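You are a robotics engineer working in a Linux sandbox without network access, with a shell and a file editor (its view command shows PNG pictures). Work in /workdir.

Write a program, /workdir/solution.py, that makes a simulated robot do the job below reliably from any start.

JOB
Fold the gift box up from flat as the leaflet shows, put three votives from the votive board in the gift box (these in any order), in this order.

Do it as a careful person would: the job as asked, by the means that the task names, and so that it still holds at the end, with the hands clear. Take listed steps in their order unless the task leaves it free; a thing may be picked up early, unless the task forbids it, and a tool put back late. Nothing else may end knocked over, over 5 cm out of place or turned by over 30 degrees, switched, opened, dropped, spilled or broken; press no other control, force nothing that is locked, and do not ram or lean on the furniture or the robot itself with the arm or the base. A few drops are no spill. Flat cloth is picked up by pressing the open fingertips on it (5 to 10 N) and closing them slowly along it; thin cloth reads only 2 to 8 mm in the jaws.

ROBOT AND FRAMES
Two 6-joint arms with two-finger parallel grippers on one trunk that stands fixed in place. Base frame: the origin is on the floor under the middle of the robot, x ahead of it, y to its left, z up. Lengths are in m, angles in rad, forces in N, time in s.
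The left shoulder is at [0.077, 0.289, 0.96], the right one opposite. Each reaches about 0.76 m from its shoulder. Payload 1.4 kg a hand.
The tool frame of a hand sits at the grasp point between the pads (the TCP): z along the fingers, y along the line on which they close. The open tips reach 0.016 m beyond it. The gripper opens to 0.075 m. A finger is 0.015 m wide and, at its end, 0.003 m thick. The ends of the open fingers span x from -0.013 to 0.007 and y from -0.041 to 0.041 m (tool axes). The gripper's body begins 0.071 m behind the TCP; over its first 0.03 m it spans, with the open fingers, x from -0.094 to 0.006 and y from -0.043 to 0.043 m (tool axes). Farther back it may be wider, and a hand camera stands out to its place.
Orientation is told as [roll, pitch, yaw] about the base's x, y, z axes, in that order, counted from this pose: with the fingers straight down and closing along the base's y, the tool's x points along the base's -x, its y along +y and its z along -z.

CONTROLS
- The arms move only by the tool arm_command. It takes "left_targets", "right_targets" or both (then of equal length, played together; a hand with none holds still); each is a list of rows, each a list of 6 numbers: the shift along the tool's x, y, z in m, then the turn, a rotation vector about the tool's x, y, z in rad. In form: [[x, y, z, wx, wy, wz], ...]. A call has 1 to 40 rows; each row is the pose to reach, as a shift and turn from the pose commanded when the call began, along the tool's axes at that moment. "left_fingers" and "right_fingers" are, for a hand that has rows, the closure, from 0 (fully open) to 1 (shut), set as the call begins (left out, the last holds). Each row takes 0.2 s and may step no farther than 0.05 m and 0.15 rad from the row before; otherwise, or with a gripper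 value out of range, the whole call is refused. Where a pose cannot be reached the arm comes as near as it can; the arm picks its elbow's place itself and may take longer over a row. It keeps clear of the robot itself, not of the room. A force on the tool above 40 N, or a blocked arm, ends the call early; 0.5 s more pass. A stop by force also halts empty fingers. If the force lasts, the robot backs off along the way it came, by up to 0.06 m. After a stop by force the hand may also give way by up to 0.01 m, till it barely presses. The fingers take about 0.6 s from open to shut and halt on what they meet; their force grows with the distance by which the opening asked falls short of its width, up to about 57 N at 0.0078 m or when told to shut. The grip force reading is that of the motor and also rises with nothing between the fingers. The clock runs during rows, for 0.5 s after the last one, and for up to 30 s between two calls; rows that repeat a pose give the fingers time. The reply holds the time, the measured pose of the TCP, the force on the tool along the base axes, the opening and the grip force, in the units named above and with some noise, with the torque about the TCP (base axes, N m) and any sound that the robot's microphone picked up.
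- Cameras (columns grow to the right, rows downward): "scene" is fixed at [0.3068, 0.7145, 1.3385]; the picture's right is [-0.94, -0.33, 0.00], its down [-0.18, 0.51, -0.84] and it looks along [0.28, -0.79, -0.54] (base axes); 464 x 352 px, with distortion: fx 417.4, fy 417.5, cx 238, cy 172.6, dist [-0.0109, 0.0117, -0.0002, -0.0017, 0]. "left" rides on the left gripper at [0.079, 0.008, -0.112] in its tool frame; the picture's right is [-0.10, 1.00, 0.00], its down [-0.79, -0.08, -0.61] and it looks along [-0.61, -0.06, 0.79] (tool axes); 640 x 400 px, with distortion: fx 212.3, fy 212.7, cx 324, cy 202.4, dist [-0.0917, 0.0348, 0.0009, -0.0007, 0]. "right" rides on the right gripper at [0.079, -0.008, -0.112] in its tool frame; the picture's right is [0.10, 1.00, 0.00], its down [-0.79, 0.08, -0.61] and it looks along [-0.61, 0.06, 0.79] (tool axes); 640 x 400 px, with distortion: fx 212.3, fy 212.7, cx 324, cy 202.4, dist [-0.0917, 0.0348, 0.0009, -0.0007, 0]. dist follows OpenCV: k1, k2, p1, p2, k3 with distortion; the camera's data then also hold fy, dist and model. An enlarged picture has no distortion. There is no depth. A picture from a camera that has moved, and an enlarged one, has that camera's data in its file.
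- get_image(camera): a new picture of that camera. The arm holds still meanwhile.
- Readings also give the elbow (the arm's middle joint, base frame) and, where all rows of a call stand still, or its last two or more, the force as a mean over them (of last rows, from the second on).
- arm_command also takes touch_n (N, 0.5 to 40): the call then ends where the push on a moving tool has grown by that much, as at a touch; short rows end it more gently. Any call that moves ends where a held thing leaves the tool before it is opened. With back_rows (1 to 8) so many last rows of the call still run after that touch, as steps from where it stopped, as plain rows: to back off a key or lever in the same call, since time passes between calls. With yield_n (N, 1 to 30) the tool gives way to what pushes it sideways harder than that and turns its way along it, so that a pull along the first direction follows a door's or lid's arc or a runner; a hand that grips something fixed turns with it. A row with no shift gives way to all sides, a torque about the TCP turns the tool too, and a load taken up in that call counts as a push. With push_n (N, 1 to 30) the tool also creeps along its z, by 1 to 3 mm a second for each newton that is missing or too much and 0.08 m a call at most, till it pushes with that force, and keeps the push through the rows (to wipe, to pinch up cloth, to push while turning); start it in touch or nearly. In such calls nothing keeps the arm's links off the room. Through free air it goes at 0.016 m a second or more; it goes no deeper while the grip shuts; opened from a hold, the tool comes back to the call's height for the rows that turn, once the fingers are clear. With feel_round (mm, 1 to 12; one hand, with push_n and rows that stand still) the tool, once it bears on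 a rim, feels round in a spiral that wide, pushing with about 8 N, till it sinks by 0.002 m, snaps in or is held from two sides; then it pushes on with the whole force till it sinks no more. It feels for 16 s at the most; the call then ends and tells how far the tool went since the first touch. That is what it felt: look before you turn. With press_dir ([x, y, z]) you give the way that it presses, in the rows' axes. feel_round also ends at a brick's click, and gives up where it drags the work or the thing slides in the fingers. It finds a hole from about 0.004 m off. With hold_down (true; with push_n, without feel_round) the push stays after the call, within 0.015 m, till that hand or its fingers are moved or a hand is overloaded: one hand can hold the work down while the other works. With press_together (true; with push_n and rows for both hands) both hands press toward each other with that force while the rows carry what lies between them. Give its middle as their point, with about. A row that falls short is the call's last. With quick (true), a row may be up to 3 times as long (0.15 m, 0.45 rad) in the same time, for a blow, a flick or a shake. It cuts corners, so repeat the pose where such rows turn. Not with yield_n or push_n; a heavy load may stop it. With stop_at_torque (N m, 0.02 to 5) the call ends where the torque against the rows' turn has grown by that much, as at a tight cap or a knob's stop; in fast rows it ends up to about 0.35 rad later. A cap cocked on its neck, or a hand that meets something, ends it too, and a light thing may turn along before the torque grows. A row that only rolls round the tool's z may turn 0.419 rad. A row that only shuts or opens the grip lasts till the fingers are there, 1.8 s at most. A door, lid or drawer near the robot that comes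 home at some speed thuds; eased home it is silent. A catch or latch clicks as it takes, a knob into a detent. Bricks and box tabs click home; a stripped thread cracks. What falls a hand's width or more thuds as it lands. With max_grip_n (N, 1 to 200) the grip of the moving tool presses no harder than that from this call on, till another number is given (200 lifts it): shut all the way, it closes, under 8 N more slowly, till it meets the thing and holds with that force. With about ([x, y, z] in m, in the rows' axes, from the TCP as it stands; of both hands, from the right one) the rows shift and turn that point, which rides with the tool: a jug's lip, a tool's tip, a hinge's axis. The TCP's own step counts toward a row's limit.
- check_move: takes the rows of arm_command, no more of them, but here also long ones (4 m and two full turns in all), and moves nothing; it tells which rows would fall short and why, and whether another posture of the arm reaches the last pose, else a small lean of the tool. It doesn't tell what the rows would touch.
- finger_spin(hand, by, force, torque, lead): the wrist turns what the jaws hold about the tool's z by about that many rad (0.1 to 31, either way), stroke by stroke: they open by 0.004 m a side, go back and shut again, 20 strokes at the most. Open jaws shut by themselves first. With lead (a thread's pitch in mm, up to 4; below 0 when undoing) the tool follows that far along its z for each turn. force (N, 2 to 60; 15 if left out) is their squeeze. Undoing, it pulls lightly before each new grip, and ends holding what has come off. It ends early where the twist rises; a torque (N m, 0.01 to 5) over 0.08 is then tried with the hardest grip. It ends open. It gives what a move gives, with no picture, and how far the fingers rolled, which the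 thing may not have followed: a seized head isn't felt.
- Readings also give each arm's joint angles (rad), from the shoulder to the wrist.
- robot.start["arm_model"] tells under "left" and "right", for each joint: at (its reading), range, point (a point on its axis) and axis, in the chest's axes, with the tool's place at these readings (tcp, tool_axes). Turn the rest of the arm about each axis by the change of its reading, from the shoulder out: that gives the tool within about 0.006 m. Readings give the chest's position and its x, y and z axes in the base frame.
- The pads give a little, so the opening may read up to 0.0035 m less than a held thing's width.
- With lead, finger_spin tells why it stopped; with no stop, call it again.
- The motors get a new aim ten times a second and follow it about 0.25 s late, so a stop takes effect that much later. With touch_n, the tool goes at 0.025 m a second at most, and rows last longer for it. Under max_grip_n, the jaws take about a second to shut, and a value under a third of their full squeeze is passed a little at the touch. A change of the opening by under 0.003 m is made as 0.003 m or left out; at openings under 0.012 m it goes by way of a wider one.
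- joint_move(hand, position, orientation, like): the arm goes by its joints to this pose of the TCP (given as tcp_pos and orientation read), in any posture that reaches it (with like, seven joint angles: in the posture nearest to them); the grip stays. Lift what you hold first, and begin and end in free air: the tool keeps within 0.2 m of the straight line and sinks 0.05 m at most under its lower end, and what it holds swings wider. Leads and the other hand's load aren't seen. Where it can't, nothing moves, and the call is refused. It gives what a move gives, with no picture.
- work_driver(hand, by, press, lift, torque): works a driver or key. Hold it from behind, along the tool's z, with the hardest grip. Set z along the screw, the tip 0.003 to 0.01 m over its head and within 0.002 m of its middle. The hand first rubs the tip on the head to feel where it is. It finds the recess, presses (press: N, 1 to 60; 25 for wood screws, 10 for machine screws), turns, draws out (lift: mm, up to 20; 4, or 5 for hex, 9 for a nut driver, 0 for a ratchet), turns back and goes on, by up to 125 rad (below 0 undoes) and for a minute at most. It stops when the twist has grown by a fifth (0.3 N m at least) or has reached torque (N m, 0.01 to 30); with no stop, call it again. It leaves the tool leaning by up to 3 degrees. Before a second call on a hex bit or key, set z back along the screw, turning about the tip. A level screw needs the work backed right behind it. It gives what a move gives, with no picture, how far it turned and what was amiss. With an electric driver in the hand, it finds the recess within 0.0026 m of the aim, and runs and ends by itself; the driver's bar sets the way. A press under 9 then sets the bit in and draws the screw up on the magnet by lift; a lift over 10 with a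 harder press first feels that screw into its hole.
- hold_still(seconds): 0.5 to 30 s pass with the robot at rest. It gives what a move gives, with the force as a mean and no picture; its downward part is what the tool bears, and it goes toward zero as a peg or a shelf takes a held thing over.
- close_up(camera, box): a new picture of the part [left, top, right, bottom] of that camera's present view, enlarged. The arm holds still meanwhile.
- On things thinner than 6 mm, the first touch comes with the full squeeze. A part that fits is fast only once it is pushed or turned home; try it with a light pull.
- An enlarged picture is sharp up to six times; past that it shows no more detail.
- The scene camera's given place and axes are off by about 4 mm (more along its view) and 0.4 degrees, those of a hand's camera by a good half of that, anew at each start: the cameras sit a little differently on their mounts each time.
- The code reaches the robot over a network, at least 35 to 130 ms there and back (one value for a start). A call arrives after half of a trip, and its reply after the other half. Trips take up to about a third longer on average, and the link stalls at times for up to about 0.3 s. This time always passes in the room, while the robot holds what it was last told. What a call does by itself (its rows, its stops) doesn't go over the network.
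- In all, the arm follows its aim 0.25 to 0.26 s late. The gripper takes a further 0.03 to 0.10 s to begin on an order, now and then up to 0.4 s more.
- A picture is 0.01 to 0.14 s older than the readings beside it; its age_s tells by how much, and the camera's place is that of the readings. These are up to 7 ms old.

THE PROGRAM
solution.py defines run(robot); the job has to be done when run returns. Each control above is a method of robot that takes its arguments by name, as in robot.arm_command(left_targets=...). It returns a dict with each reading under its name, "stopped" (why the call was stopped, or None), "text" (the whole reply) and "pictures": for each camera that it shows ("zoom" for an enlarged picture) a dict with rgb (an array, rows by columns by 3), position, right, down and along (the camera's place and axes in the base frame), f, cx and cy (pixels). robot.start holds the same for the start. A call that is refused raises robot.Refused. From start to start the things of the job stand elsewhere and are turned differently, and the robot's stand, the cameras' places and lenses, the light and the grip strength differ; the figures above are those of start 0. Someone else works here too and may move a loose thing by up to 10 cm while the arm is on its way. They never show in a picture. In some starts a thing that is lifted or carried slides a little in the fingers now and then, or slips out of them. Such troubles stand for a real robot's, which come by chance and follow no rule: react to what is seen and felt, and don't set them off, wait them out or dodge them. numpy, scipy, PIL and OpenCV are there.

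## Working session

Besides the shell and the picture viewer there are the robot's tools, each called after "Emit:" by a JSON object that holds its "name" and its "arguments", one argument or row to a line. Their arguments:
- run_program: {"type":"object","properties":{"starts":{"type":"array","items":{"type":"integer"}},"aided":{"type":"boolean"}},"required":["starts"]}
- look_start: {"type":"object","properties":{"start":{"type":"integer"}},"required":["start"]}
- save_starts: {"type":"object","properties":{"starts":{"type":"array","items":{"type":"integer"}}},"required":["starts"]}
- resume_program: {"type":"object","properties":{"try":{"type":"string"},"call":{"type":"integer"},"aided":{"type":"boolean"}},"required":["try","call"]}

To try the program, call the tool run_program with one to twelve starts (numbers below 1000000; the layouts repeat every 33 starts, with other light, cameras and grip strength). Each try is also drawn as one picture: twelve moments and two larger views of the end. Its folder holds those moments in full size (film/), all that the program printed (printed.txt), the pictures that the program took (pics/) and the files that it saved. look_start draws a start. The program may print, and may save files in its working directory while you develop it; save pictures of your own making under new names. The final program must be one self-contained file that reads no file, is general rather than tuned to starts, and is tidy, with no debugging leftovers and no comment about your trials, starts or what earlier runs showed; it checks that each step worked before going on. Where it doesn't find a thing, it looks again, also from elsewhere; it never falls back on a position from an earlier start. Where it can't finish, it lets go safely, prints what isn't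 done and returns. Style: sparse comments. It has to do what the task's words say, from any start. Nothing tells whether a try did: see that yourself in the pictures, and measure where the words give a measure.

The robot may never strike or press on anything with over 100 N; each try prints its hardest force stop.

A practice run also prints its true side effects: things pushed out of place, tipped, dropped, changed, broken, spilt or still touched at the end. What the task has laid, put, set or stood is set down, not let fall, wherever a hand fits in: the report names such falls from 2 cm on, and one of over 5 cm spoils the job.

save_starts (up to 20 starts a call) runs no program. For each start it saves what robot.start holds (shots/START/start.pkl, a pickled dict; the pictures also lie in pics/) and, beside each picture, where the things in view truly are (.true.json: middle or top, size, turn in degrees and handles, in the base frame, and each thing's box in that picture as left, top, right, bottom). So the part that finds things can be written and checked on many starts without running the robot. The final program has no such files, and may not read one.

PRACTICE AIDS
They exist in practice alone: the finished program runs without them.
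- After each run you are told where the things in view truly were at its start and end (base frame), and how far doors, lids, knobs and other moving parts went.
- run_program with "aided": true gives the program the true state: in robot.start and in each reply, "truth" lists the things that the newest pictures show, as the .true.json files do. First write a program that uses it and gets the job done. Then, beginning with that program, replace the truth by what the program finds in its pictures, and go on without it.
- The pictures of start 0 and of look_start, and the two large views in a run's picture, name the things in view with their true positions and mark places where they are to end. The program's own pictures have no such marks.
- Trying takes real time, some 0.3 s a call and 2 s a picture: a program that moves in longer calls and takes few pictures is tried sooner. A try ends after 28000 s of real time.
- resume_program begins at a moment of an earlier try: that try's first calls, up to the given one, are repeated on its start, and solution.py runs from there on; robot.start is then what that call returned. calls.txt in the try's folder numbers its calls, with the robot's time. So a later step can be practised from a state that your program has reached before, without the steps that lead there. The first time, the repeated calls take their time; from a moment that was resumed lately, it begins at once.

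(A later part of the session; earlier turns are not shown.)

View /workdir/v/a.png

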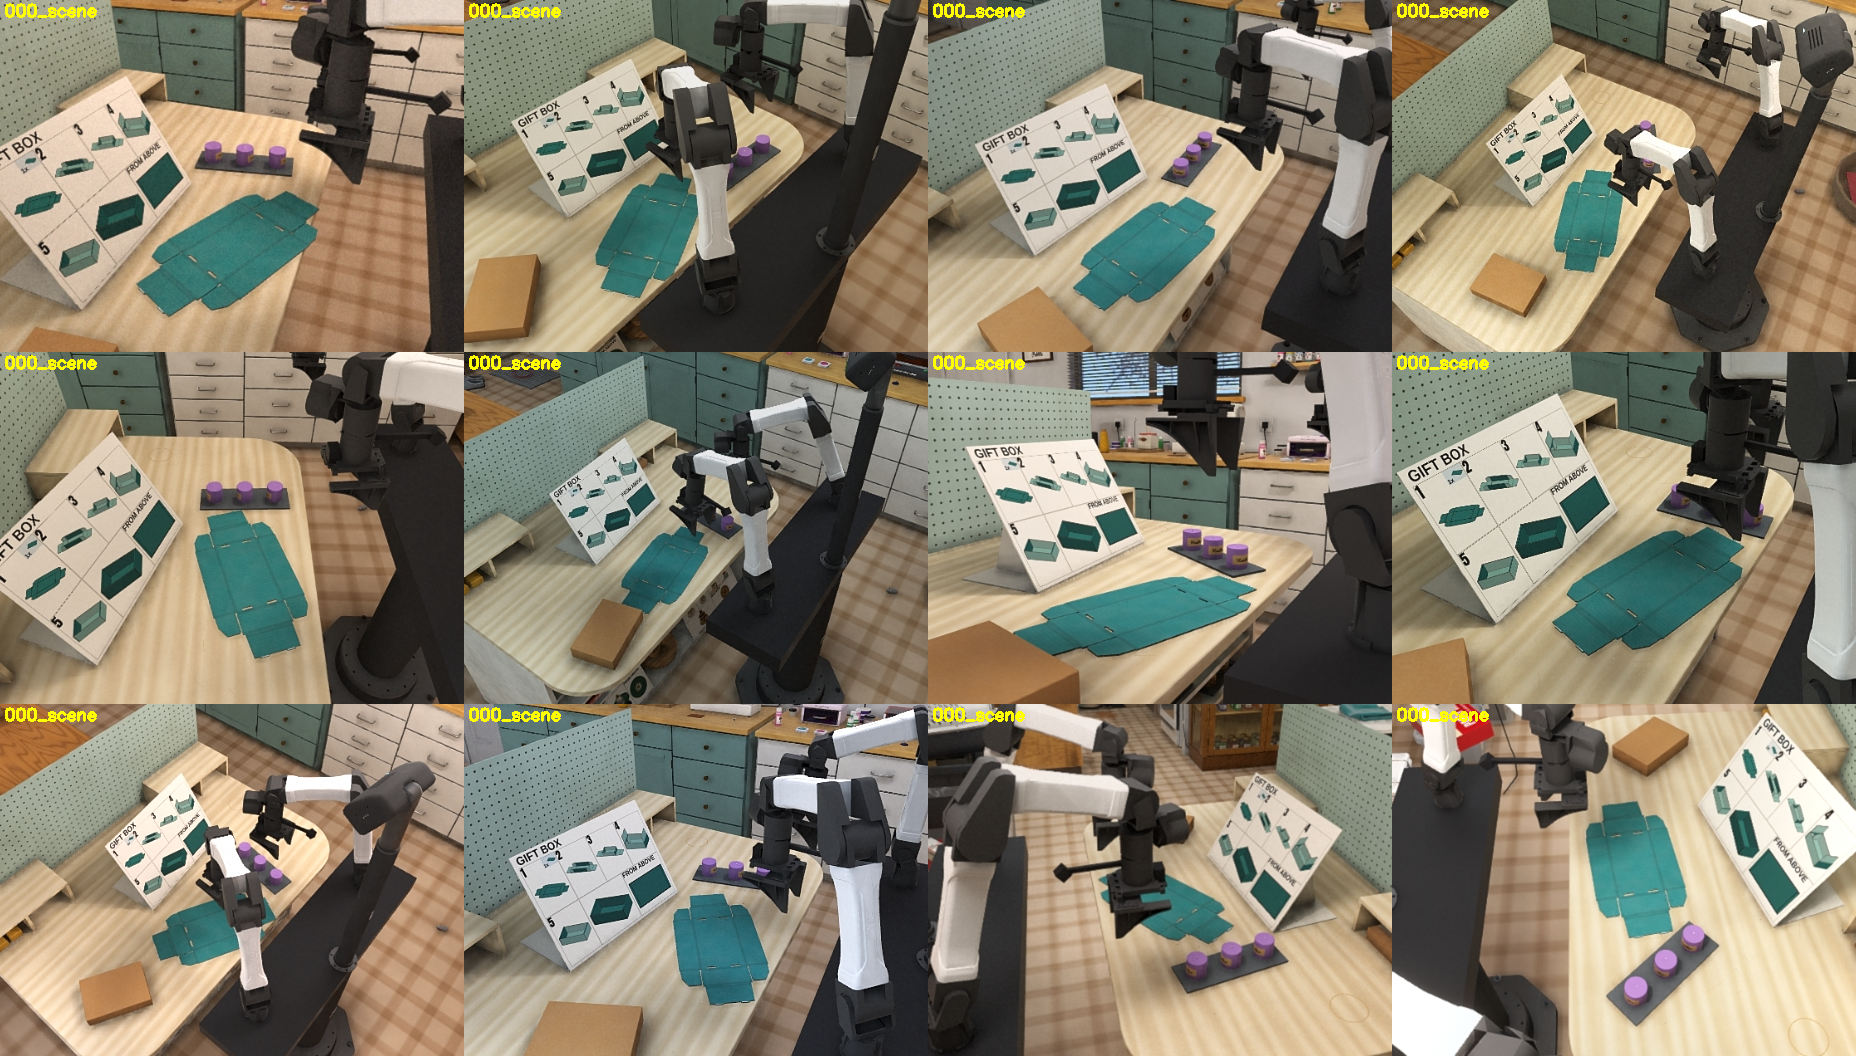

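View /workdir/v/b.png

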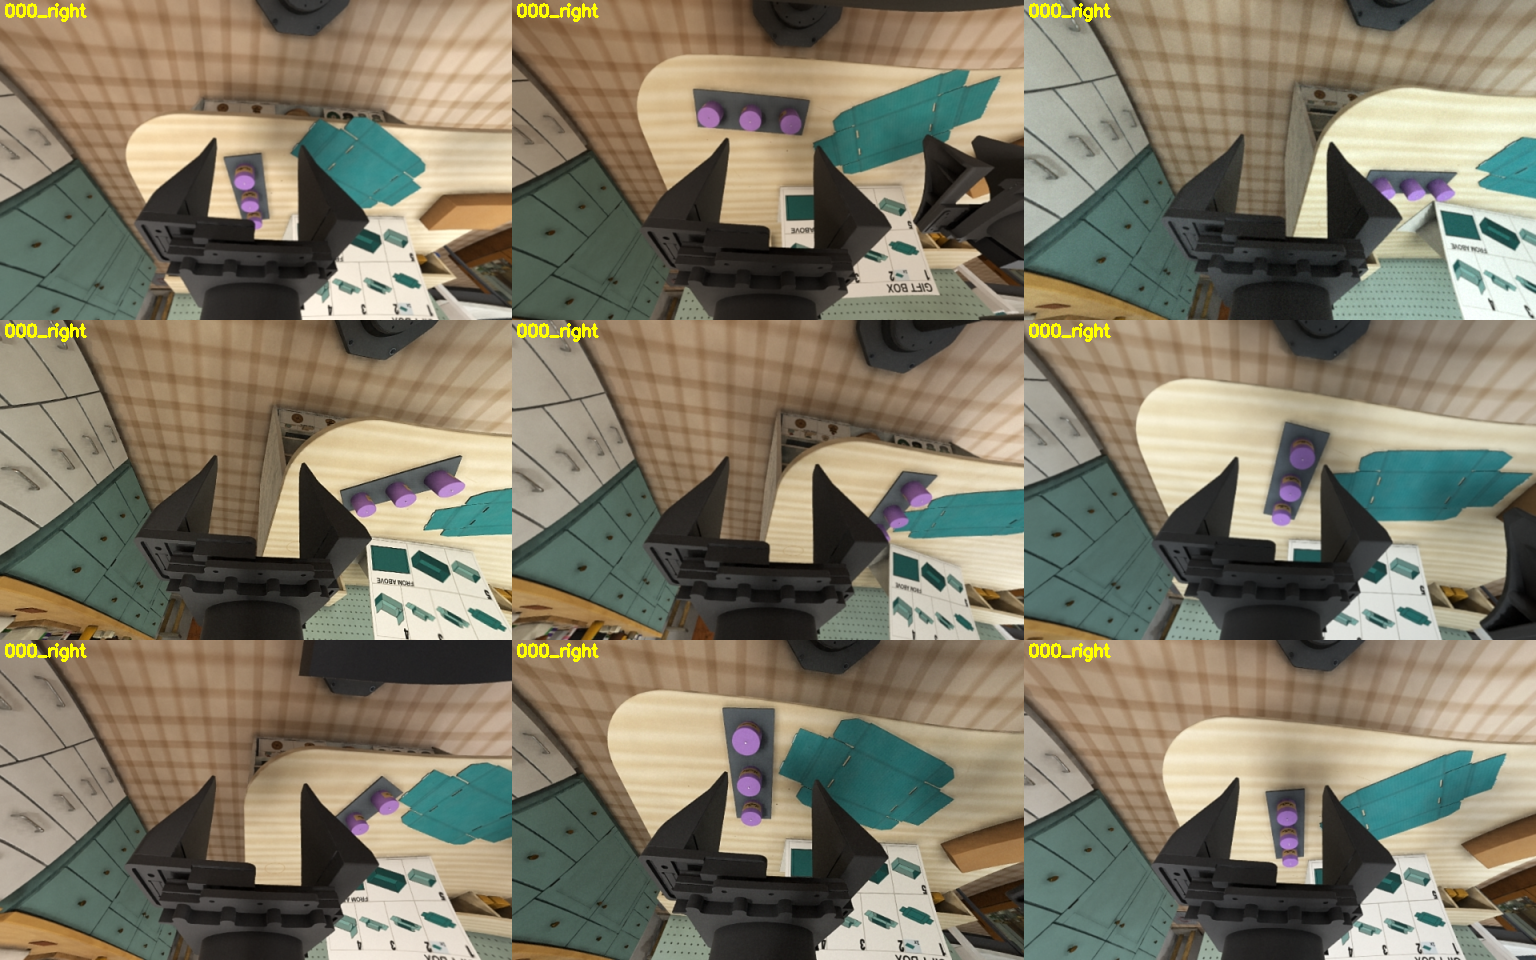

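```bash
cd /workdir; ls; wc -l src/*.py; cat mk.sh last.sh; cat src/base.py
```

```text
__pycache__
body.py
body2.py
bodyBF.pkl
cal.py
cal2.py
cal3.py
cal4.py
caldata.pkl
fr.py
last.sh
lay2.py
lay3.py
layout.py
mk.sh
montage.py
old
pics
plan.py
plan2.py
reach.py
runs
shots
solution.py
src
start0
tipcal.py
tools.py
v
vt.py
vt1.py
  199 src/arm.py
  120 src/base.py
  252 src/box.py
   77 src/dev.py
   30 src/e15.py
   28 src/e16.py
   22 src/e17.py
   22 src/e18.py
    3 src/e19.py
   19 src/e20.py
    5 src/e21.py
   21 src/e22.py
   32 src/e23.py
    8 src/e24.py
   14 src/e25.py
   17 src/e26.py
   20 src/e27.py
   35 src/e28.py
   14 src/e29.py
   27 src/e30.py
   12 src/e31.py
   32 src/e32.py
   14 src/e33.py
   23 src/e34.py
   76 src/flat.py
  239 src/job.py
 1361 total
#!/bin/bash
cd /workdir; cat src/base.py src/box.py src/arm.py $(ls src/job*.py) src/dev.py src/$1.py > solution.py; python3 -m py_compile solution.py
#!/bin/bash
# last.sh [pattern] [cols] [scale] [n]   pattern: fit | zoom | left | right | none
cd /workdir; d=$(ls -d runs/* | tail -1); echo $d; cat $d/log.txt; tail -5 $d/printed.txt
if [ "$1" = fit ]; then fs=$(ls $d/fit_*.png 2>/dev/null | tail -${4:-16}); else fs=$(ls $d/pics/*${1:-zoom}.png 2>/dev/null | tail -${4:-16}); fi
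[ -n "$fs" ] && python3 montage.py v/a.png ${2:-4} ${3:-0.8} $fs; true
import numpy as np
import cv2
from scipy.spatial.transform import Rotation as Rot

DOWN = np.diag([-1.0, 1.0, -1.0])
SIDES = ("left", "right")


def unit(v):
    v = np.asarray(v, float)
    return v / np.linalg.norm(v)


def pose(R=np.eye(3), p=(0, 0, 0)):
    T = np.eye(4)
    T[:3, :3] = R
    T[:3, 3] = p
    return T


def inv(T):
    return pose(T[:3, :3].T, -T[:3, :3].T @ T[:3, 3])


def rot(v):
    return cv2.Rodrigues(np.asarray(v, float).reshape(3, 1))[0]


def rotvec(R):
    return Rot.from_matrix(R).as_rotvec()


def apply(T, pts):
    return np.asarray(pts, float) @ T[:3, :3].T + T[:3, 3]


def rpy(r, p, y):
    return Rot.from_euler("xyz", [r, p, y]).as_matrix() @ DOWN


def between(A, B, s):
    R = A[:3, :3] @ rot(s * rotvec(A[:3, :3].T @ B[:3, :3]))
    return pose(R, A[:3, 3] + s * (B[:3, 3] - A[:3, 3]))


class Cam:
    def __init__(self, pic):
        self.rgb = np.ascontiguousarray(pic["rgb"])
        R = np.array([pic["right"], pic["down"], pic["along"]], float).T
        u, _, vt = np.linalg.svd(R)
        self.T = pose(u @ vt, pic["position"])
        self.f = np.array([pic["f"], pic.get("fy", pic["f"])])
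        self.c = np.array([pic["cx"], pic["cy"]])
        self.dist = np.array(pic.get("dist", np.zeros(5)), float)
        self.h, self.w = self.rgb.shape[:2]

    def pixels(self, q):
        z = np.maximum(q[..., 2], 1e-4)
        x, y = q[..., 0] / z, q[..., 1] / z
        k1, k2, p1, p2, k3 = self.dist
        r2 = np.minimum(x * x + y * y, 6.0)
        g = 1 + r2 * (k1 + r2 * (k2 + r2 * k3))
        xd = x * g + 2 * p1 * x * y + p2 * (r2 + 2 * x * x)
        yd = y * g + p1 * (r2 + 2 * y * y) + 2 * p2 * x * y
        return np.stack([xd, yd], -1) * self.f + self.c

    def project(self, pts, T=None):
        return self.pixels(apply(inv(self.T if T is None else T), pts))

    def rays(self, px):
        K = np.array([[self.f[0], 0, self.c[0]], [0, self.f[1], self.c[1]], [0, 0, 1]])
        px = np.asarray(px, float).reshape(-1, 1, 2)
        stop = (cv2.TERM_CRITERIA_COUNT, 30, 0)
        n = cv2.undistortPointsIter(px, K, self.dist, None, None, stop).reshape(-1, 2)
        return np.c_[n, np.ones(len(n))]

    def on_level(self, px, z, T=None):
        T = self.T if T is None else T
        d = self.rays(px) @ T[:3, :3].T
        return T[:3, 3] + d * ((z - T[2, 3]) / d[:, 2])[:, None]


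class Chain:
    """Forward and inverse kinematics of one arm from the given joint model."""

    def __init__(self, model, chest):
        keep = [i for i, a in enumerate(model["axis"]) if np.linalg.norm(a) > 0.5]
        self.keep = keep
        self.at = np.array(model["at"])[keep]
        self.range = np.array(model["range"])[keep]
        self.axis = np.array([unit(model["axis"][i]) for i in keep])
        self.point = np.array(model["point"])[keep] + chest
        u, _, vt = np.linalg.svd(np.array(model["tool_axes"]).T)
        self.tool = pose(u @ vt, np.array(model["tcp"]) + chest)

    def forward(self, q):
        T = np.eye(4)
        axes, points = [], []
        for a, p, d in zip(self.axis, self.point, q - self.at):
            axes.append(T[:3, :3] @ a)
            points.append(apply(T, p))
            R = rot(a * d)
            T = T @ pose(R, p - R @ p)
        return T @ self.tool, np.array(axes), np.array(points)

    def solve(self, goal, q, margin=0.03, weight=0.05):
        """Nearest joints to q for the pose, and the miss; at a limit the turn gives way first."""
        low, high = self.range[:, 0] + margin, self.range[:, 1] - margin
        q = np.clip(q, low, high)
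        for _ in range(40):
            T, axes, points = self.forward(q)
            e = np.r_[goal[:3, 3] - T[:3, 3], weight * rotvec(goal[:3, :3] @ T[:3, :3].T)]
            J = np.c_[np.cross(axes, T[:3, 3] - points), weight * axes].T
            for _ in range(2):
                dq = np.linalg.solve(J.T @ J + (1e-6 + 0.02 * e @ e + 0.002 * np.linalg.norm(e)) * np.eye(6), J.T @ e)
                J = J * ~((q <= low) & (dq < 0) | (q >= high) & (dq > 0))
            if np.linalg.norm(e) < 2e-5 or np.abs(dq).max() < 1e-4:
                break
            q = np.clip(q + dq / max(1, np.abs(dq).max() / 0.4), low, high)
        return q, np.linalg.norm(e)
```

```bash
cd /workdir; cat src/box.py
```

```text
HALF = 0.0014


def blank():
    """The panels as {name: (parent, hinge point, hinge axis, outline)}, drawn flat in the box frame."""
    def strip(u0, v0, u1, v1):
        return [(u0, -v0), (u1, -v1), (u1, v1), (u0, v0)]

    parts = {"base": (None, (0, 0), (1, 0), strip(-103.1, 56.5, 103.1, 56.5))}
    ear = np.array([(99.8, 59.5), (151.7, 59.5), (151.7, 92), (128, 106.2), (99.8, 107.4)])
    for s in (-1, 1):
        parts["wall", s] = ("base", (0, s * 56.5), (s, 0), np.add(strip(-99.8, 26.45, 99.8, 26.45), (0, s * 82.95)))
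        for e in (-1, 1):
            parts["ear", s, e] = (("wall", s), (e * 99.8, 0), (0, -e), ear * (e, s))
    for e in (-1, 1):
        parts["outer", e] = ("base", (e * 103.1, 0), (0, -e), strip(e * 103.1, 57.9, e * 156.2, 57.9))
        parts["top", e] = (("outer", e), (e * 156.2, 0), (0, -e), strip(e * 156.2, 54.2, e * 163.1, 54.2))
        parts["inner", e] = (("top", e), (e * 163.1, 0), (0, -e), strip(e * 163.1, 54.2, e * 212.8, 51))
    return {k: (parent, np.r_[np.divide(at, 1000), HALF], np.r_[axis, 0.0],
                np.c_[np.divide(outline, 1000), np.full(len(outline), HALF)])
            for k, (parent, at, axis, outline) in parts.items()}


PANELS = blank()
NAMES = list(PANELS)
CREASE = {k: 3 + i for i, k in enumerate(NAMES) if i}
PLACE = [0, 1, 3]
OFFSET = {"left": slice(16, 22), "right": slice(28, 34)}
MOUNT = {"left": slice(22, 28), "right": slice(34, 40)}
PLAY = slice(40, 46)
APEXES = np.array([(0.005, -0.0395, 0.016), (0.005, 0.0395, 0.016)])


def rim_points(step=0.005):
    """Points along all panel edges: panel index, place, direction, outward normal."""
    rows = []
    for i, (name, (_, _, _, outline)) in enumerate(PANELS.items()):
        for a, b in zip(outline, np.roll(outline, -1, 0)):
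            length, d = np.linalg.norm(b - a), unit(b - a)
            n = np.cross(d, (0, 0, 1))
            n *= np.sign(n @ (a - outline.mean(0)))
            for s in np.linspace(0.004, length - 0.004, int(length / step) - 1) if length > 0.012 else []:
                p = a + d * s
                if abs(p[0]) < 0.21 or not 0.017 < abs(p[1]) < 0.043:
                    rows.append(np.r_[i, p, d, n])
    rows = np.array(rows)
    return rows[:, 0].astype(int), rows[:, 1:4], rows[:, 4:7], rows[:, 7:]


RIM = rim_points()
PRISMS = [np.vstack([o + (0, 0, HALF), o - (0, 0, HALF)]) for _, _, _, o in PANELS.values()]
CARRIES = np.eye(len(NAMES), dtype=bool)
for _i, _name in enumerate(NAMES[1:], 1):
    CARRIES[:, _i] |= CARRIES[:, NAMES.index(PANELS[_name][0])]


def box_frame(x):
    return pose(rot((0, 0, x[3])), x[:3])


def panel_frames(x):
    frames = {"base": box_frame(x)}
    for name in NAMES[1:]:
        parent, at, axis, _ = PANELS[name]
        R = rot(axis * x[CREASE[name]])
        frames[name] = frames[parent] @ pose(R, at - R @ at)
    return np.array(list(frames.values()))


def sample(img, px):
    px = px.astype(np.float32)
    return cv2.remap(img, px[..., 0], px[..., 1], cv2.INTER_LINEAR, borderMode=cv2.BORDER_REPLICATE)


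class View:
    """A hand camera's picture, with the joints at which it was taken."""
    SIZE, FOCAL, MIDDLE = (500, 760), 210.0, np.array([380.0, 250.0])

    def __init__(self, cam, arm):
        self.cam, self.arm, self.q = cam, arm, arm.q.copy()
        a = cv2.GaussianBlur(cam.rgb.astype(np.float32), (0, 0), 0.7)
        self.light = a.mean(2)
        self.tint = 0.6 * a[..., 1] + 0.4 * a[..., 2] - a[..., 0]
        self.teal = (self.tint > 0.3 * a[..., 1] + 4) & (a[..., 1] > 0.75 * a[..., 2])
        bright = self.light > 0.42 * np.percentile(self.light, 85)
        vote = np.where(self.teal, 1.0, -1.0 * bright).astype(np.float32)
        grid = (np.dstack(np.mgrid[:self.SIZE[0], :self.SIZE[1]][::-1]) - self.MIDDLE) / self.FOCAL
        px = cam.pixels(np.dstack([grid, np.ones(self.SIZE)])).astype(np.float32)
        self.vote = cv2.remap(vote, px[..., 0], px[..., 1], cv2.INTER_LINEAR)

    def place(self, x):
        side = self.arm.side
        T, axes, points = self.arm.chain.forward(self.q + x[OFFSET[side]] + x[PLAY])
        m = x[MOUNT[side]]
        return T @ self.arm.camera @ pose(rot(m[3:]), m[:3]), axes, points

    def fingertips(self):
        """Pixels of the open fingers' tips."""
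        green, found = self.cam.rgb[..., 1].astype(np.float32), []
        grid = np.dstack(np.mgrid[-10:16:0.25, -12:12:0.25][::-1])
        for px in self.cam.pixels(apply(inv(self.arm.camera), APEXES)):
            patch = sample(green, px + grid)
            dark = patch < (np.percentile(patch[-12:], 15) + np.percentile(patch[:12], 30)) / 2
            labels = cv2.connectedComponents(dark.astype(np.uint8))[1]
            finger = labels == np.bincount(labels[-1], dark[-1]).argmax()
            top = finger.any(1).argmax()
            found.append(px + (grid[top:top + 4][finger[top:top + 4]][:, 0].mean(), grid[top, 0, 1]))
        return np.array(found)

    def plain(self, q):
        return np.clip(q[..., :2] / np.maximum(q[..., 2:], 0.005) * self.FOCAL + self.MIDDLE, -2e4, 2e4)

    def draw(self, frames):
        mask = np.zeros(self.SIZE, np.uint8)
        for T, prism in zip(frames, PRISMS):
            hull = cv2.convexHull(np.round(self.plain(apply(T, prism)) * 8).astype(np.int32))
            cv2.fillConvexPoly(mask, hull, 1, shift=3)
        return mask

    def overlap(self, x, to_camera):
        mask = self.draw(to_camera @ panel_frames(x))
        return cv2.mean(self.vote, mask)[0] * cv2.countNonZero(mask)

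    def edges(self, x, reach):
        """Where the box's outline shows within reach pixels of the model's: panel, flat point, normal, pixel."""
        frames = inv(self.place(x)[0]) @ panel_frames(x)
        panel, p, d, n = RIM
        R, cam = frames[panel, :3, :3], self.cam
        q = np.einsum("nij,nj->ni", R, p) + frames[panel, :3, 3]
        across = np.cross(q, np.einsum("nij,nj->ni", R, d))
        across *= np.sign(np.einsum("ni,nij,nj->n", across, R, n))[:, None] / np.linalg.norm(across, axis=1)[:, None]
        face = np.sign((across * R[:, :, 2]).sum(1))[:, None] * HALF
        p, q = p + face * (0, 0, 1), q + face * R[:, :, 2]
        beyond = np.round(self.plain(q + across * q[:, 2:] * 2.5 / self.FOCAL)).astype(int)
        beyond = np.clip(beyond, 0, np.array(self.SIZE[::-1]) - 1)
        px = cam.pixels(q)
        keep = (self.draw(frames)[beyond[:, 1], beyond[:, 0]] == 0) & (q[:, 2] > 0.04)
        keep &= (np.abs(q[:, :2]) < 1.9 * q[:, 2:]).all(1) & (px > 4).all(1) & (px < (cam.w - 5, cam.h - 5)).all(1)
        if not keep.any():
            return panel[keep], p[keep], px[keep], px[keep]
        along = cam.pixels(q + np.einsum("nij,nj->ni", R, d) * 5e-4) - px
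        normal = along[:, ::-1] * (1, -1) / (np.linalg.norm(along, axis=1)[:, None] + 1e-9)
        normal *= np.sign((normal * (cam.pixels(q + across * 5e-4) - px)).sum(1))[:, None]
        panel, p, px, normal = panel[keep], p[keep], px[keep], normal[keep]
        s = np.arange(-reach - 4, reach + 4.01, 0.5)
        line = px[:, None] + s[None, :, None] * normal[:, None]
        tint, light = sample(self.tint, line), sample(self.light, line)
        drop = tint[:, :-4] - tint[:, 4:]
        i, k = np.arange(len(px)), drop[:, 6:-6].argmax(1) + 6
        a, b, c = drop[i, k - 1], drop[i, k], drop[i, k + 1]
        hit = px + normal * (s[k + 2] + 0.5 * np.clip(0.5 * (a - c) / np.minimum(a - 2 * b + c, -1e-6), -1, 1))[:, None]
        inside, outside = tint[i, k - 6], tint[i, k + 10]
        ok = (b > 8) & (inside > 12) & (outside < 0.15 * inside) & (light[i, k + 10] > 1.1 * light[i, k - 6] + 8)
        ok &= (hit > 4).all(1) & (hit < (cam.w - 5, cam.h - 5)).all(1)
        return panel[ok], p[ok], normal[ok], hit[ok]

    def misfit(self, x, panel, p, normal, hit):
        """Pixel distances of the matched edge points and their derivatives by the state."""
        C, axes, points = self.place(x)
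        frames = panel_frames(x)
        w = np.einsum("nij,nj->ni", frames[panel, :3, :3], p) + frames[panel, :3, 3]
        q = apply(inv(C), w)
        px = self.cam.pixels(q)
        slope = np.stack([((self.cam.pixels(q + e) - px) * normal).sum(1) for e in np.eye(3) * 1e-5], 1) / 1e-5
        g = slope @ C[:3, :3].T
        turn = lambda axis, at: (np.cross(axis, w - at) * g).sum(1)
        J = np.zeros((len(w), len(x)))
        J[:, :3], J[:, 3] = g, turn((0, 0, 1), x[:3])
        for i, name in enumerate(NAMES[1:], 1):
            _, at, axis, _ = PANELS[name]
            J[:, CREASE[name]] = turn(frames[i, :3, :3] @ axis, apply(frames[i], at)) * CARRIES[i, panel]
        side = self.arm.side
        J[:, OFFSET[side]] = J[:, PLAY] = -np.stack([turn(a, at) for a, at in zip(axes, points)], 1)
        J[:, MOUNT[side]] = -np.c_[slope, np.cross(q, slope)]
        return ((px - hit) * normal).sum(1), J


class Belief:
    """Gaussian estimate of the box's place and creases and of both arms' joint offsets and camera mounts."""

    def __init__(self):
        arm = np.r_[np.full(6, 0.03), 0.002, 0.002, 0.003, np.full(3, 0.005)]
        self.x = np.zeros(46)
        self.cov = np.diag(np.r_[0.1, 0.1, 0.01, 1.0, np.full(12, 0.003), arm, arm, np.full(6, 0.003)] ** 2)

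    @property
    def frame(self):
        return box_frame(self.x)

    def angle(self, *name):
        return np.degrees(self.x[CREASE[name]])

    def forget(self, index, sigma):
        index = np.arange(len(self.x))[index]
        self.cov[index, :] = self.cov[:, index] = 0
        self.cov[index, index] = np.square(sigma)

    def expect(self, name, degrees, spread):
        self.x[CREASE[name]] = np.radians(degrees)
        self.forget([CREASE[name]], np.radians(spread))

    def sight_fingers(self, views):
        """Ties a camera's mount to its hand by where the fingertips show."""
        view = views[0]
        seen, index = np.median([v.fingertips() for v in views], 0).ravel(), MOUNT[view.arm.side]

        def expected(m):
            return view.cam.pixels(apply(inv(view.arm.camera @ pose(rot(m[3:]), m[:3])), APEXES)).ravel()

        miss, J = seen - expected(self.x[index]), np.zeros((4, len(self.x)))
        J[:, index] = np.array([expected(self.x[index] + d) - expected(self.x[index]) for d in np.eye(6) * 1e-5]).T / 1e-5
        if np.abs(miss).max() < 11:
            gain = self.cov @ J.T @ np.linalg.inv(J @ self.cov @ J.T + 0.2 * np.eye(4))
            self.x, self.cov = self.x + gain @ miss, self.cov - gain @ J @ self.cov

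    def climb(self, view, x, index, steps, rounds=4):
        """Pattern search for the state whose silhouette covers the most teal."""
        to_camera = inv(view.place(x)[0])
        best, steps = view.overlap(x, to_camera), np.array(steps, float)
        for _ in range(rounds):
            for _ in range(12):
                before = best
                for i, step in zip(index, steps):
                    for sign in (1, -1):
                        y = x.copy()
                        y[i] += sign * step
                        score = view.overlap(y, to_camera)
                        if score > best + 2:
                            x, best = y, score
                            break
                if best == before:
                    break
            steps /= 2
        return x, best

    def refine(self, view, x, reaches):
        """Edge fit from x. Returns the state, its covariance and the number of edge points that agree."""
        info = np.linalg.inv(self.cov)
        H, r = info, np.zeros(0)
        for reach in reaches:
            match = view.edges(x, reach)
            if len(match[0]) < 12:
                return x, self.cov, 0
            scale = max(0.6, reach / 6)
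            for _ in range(3):
                r, J = view.misfit(x, *match)
                weight = 1 / (1 + (r / scale) ** 2) / (2 * scale) ** 2
                H = info + J.T @ (J * weight[:, None])
                x = x - np.linalg.solve(H, info @ (x - self.x) + J.T @ (weight * r))
        return x, np.linalg.inv(H), int((np.abs(r) < 1).sum())
```

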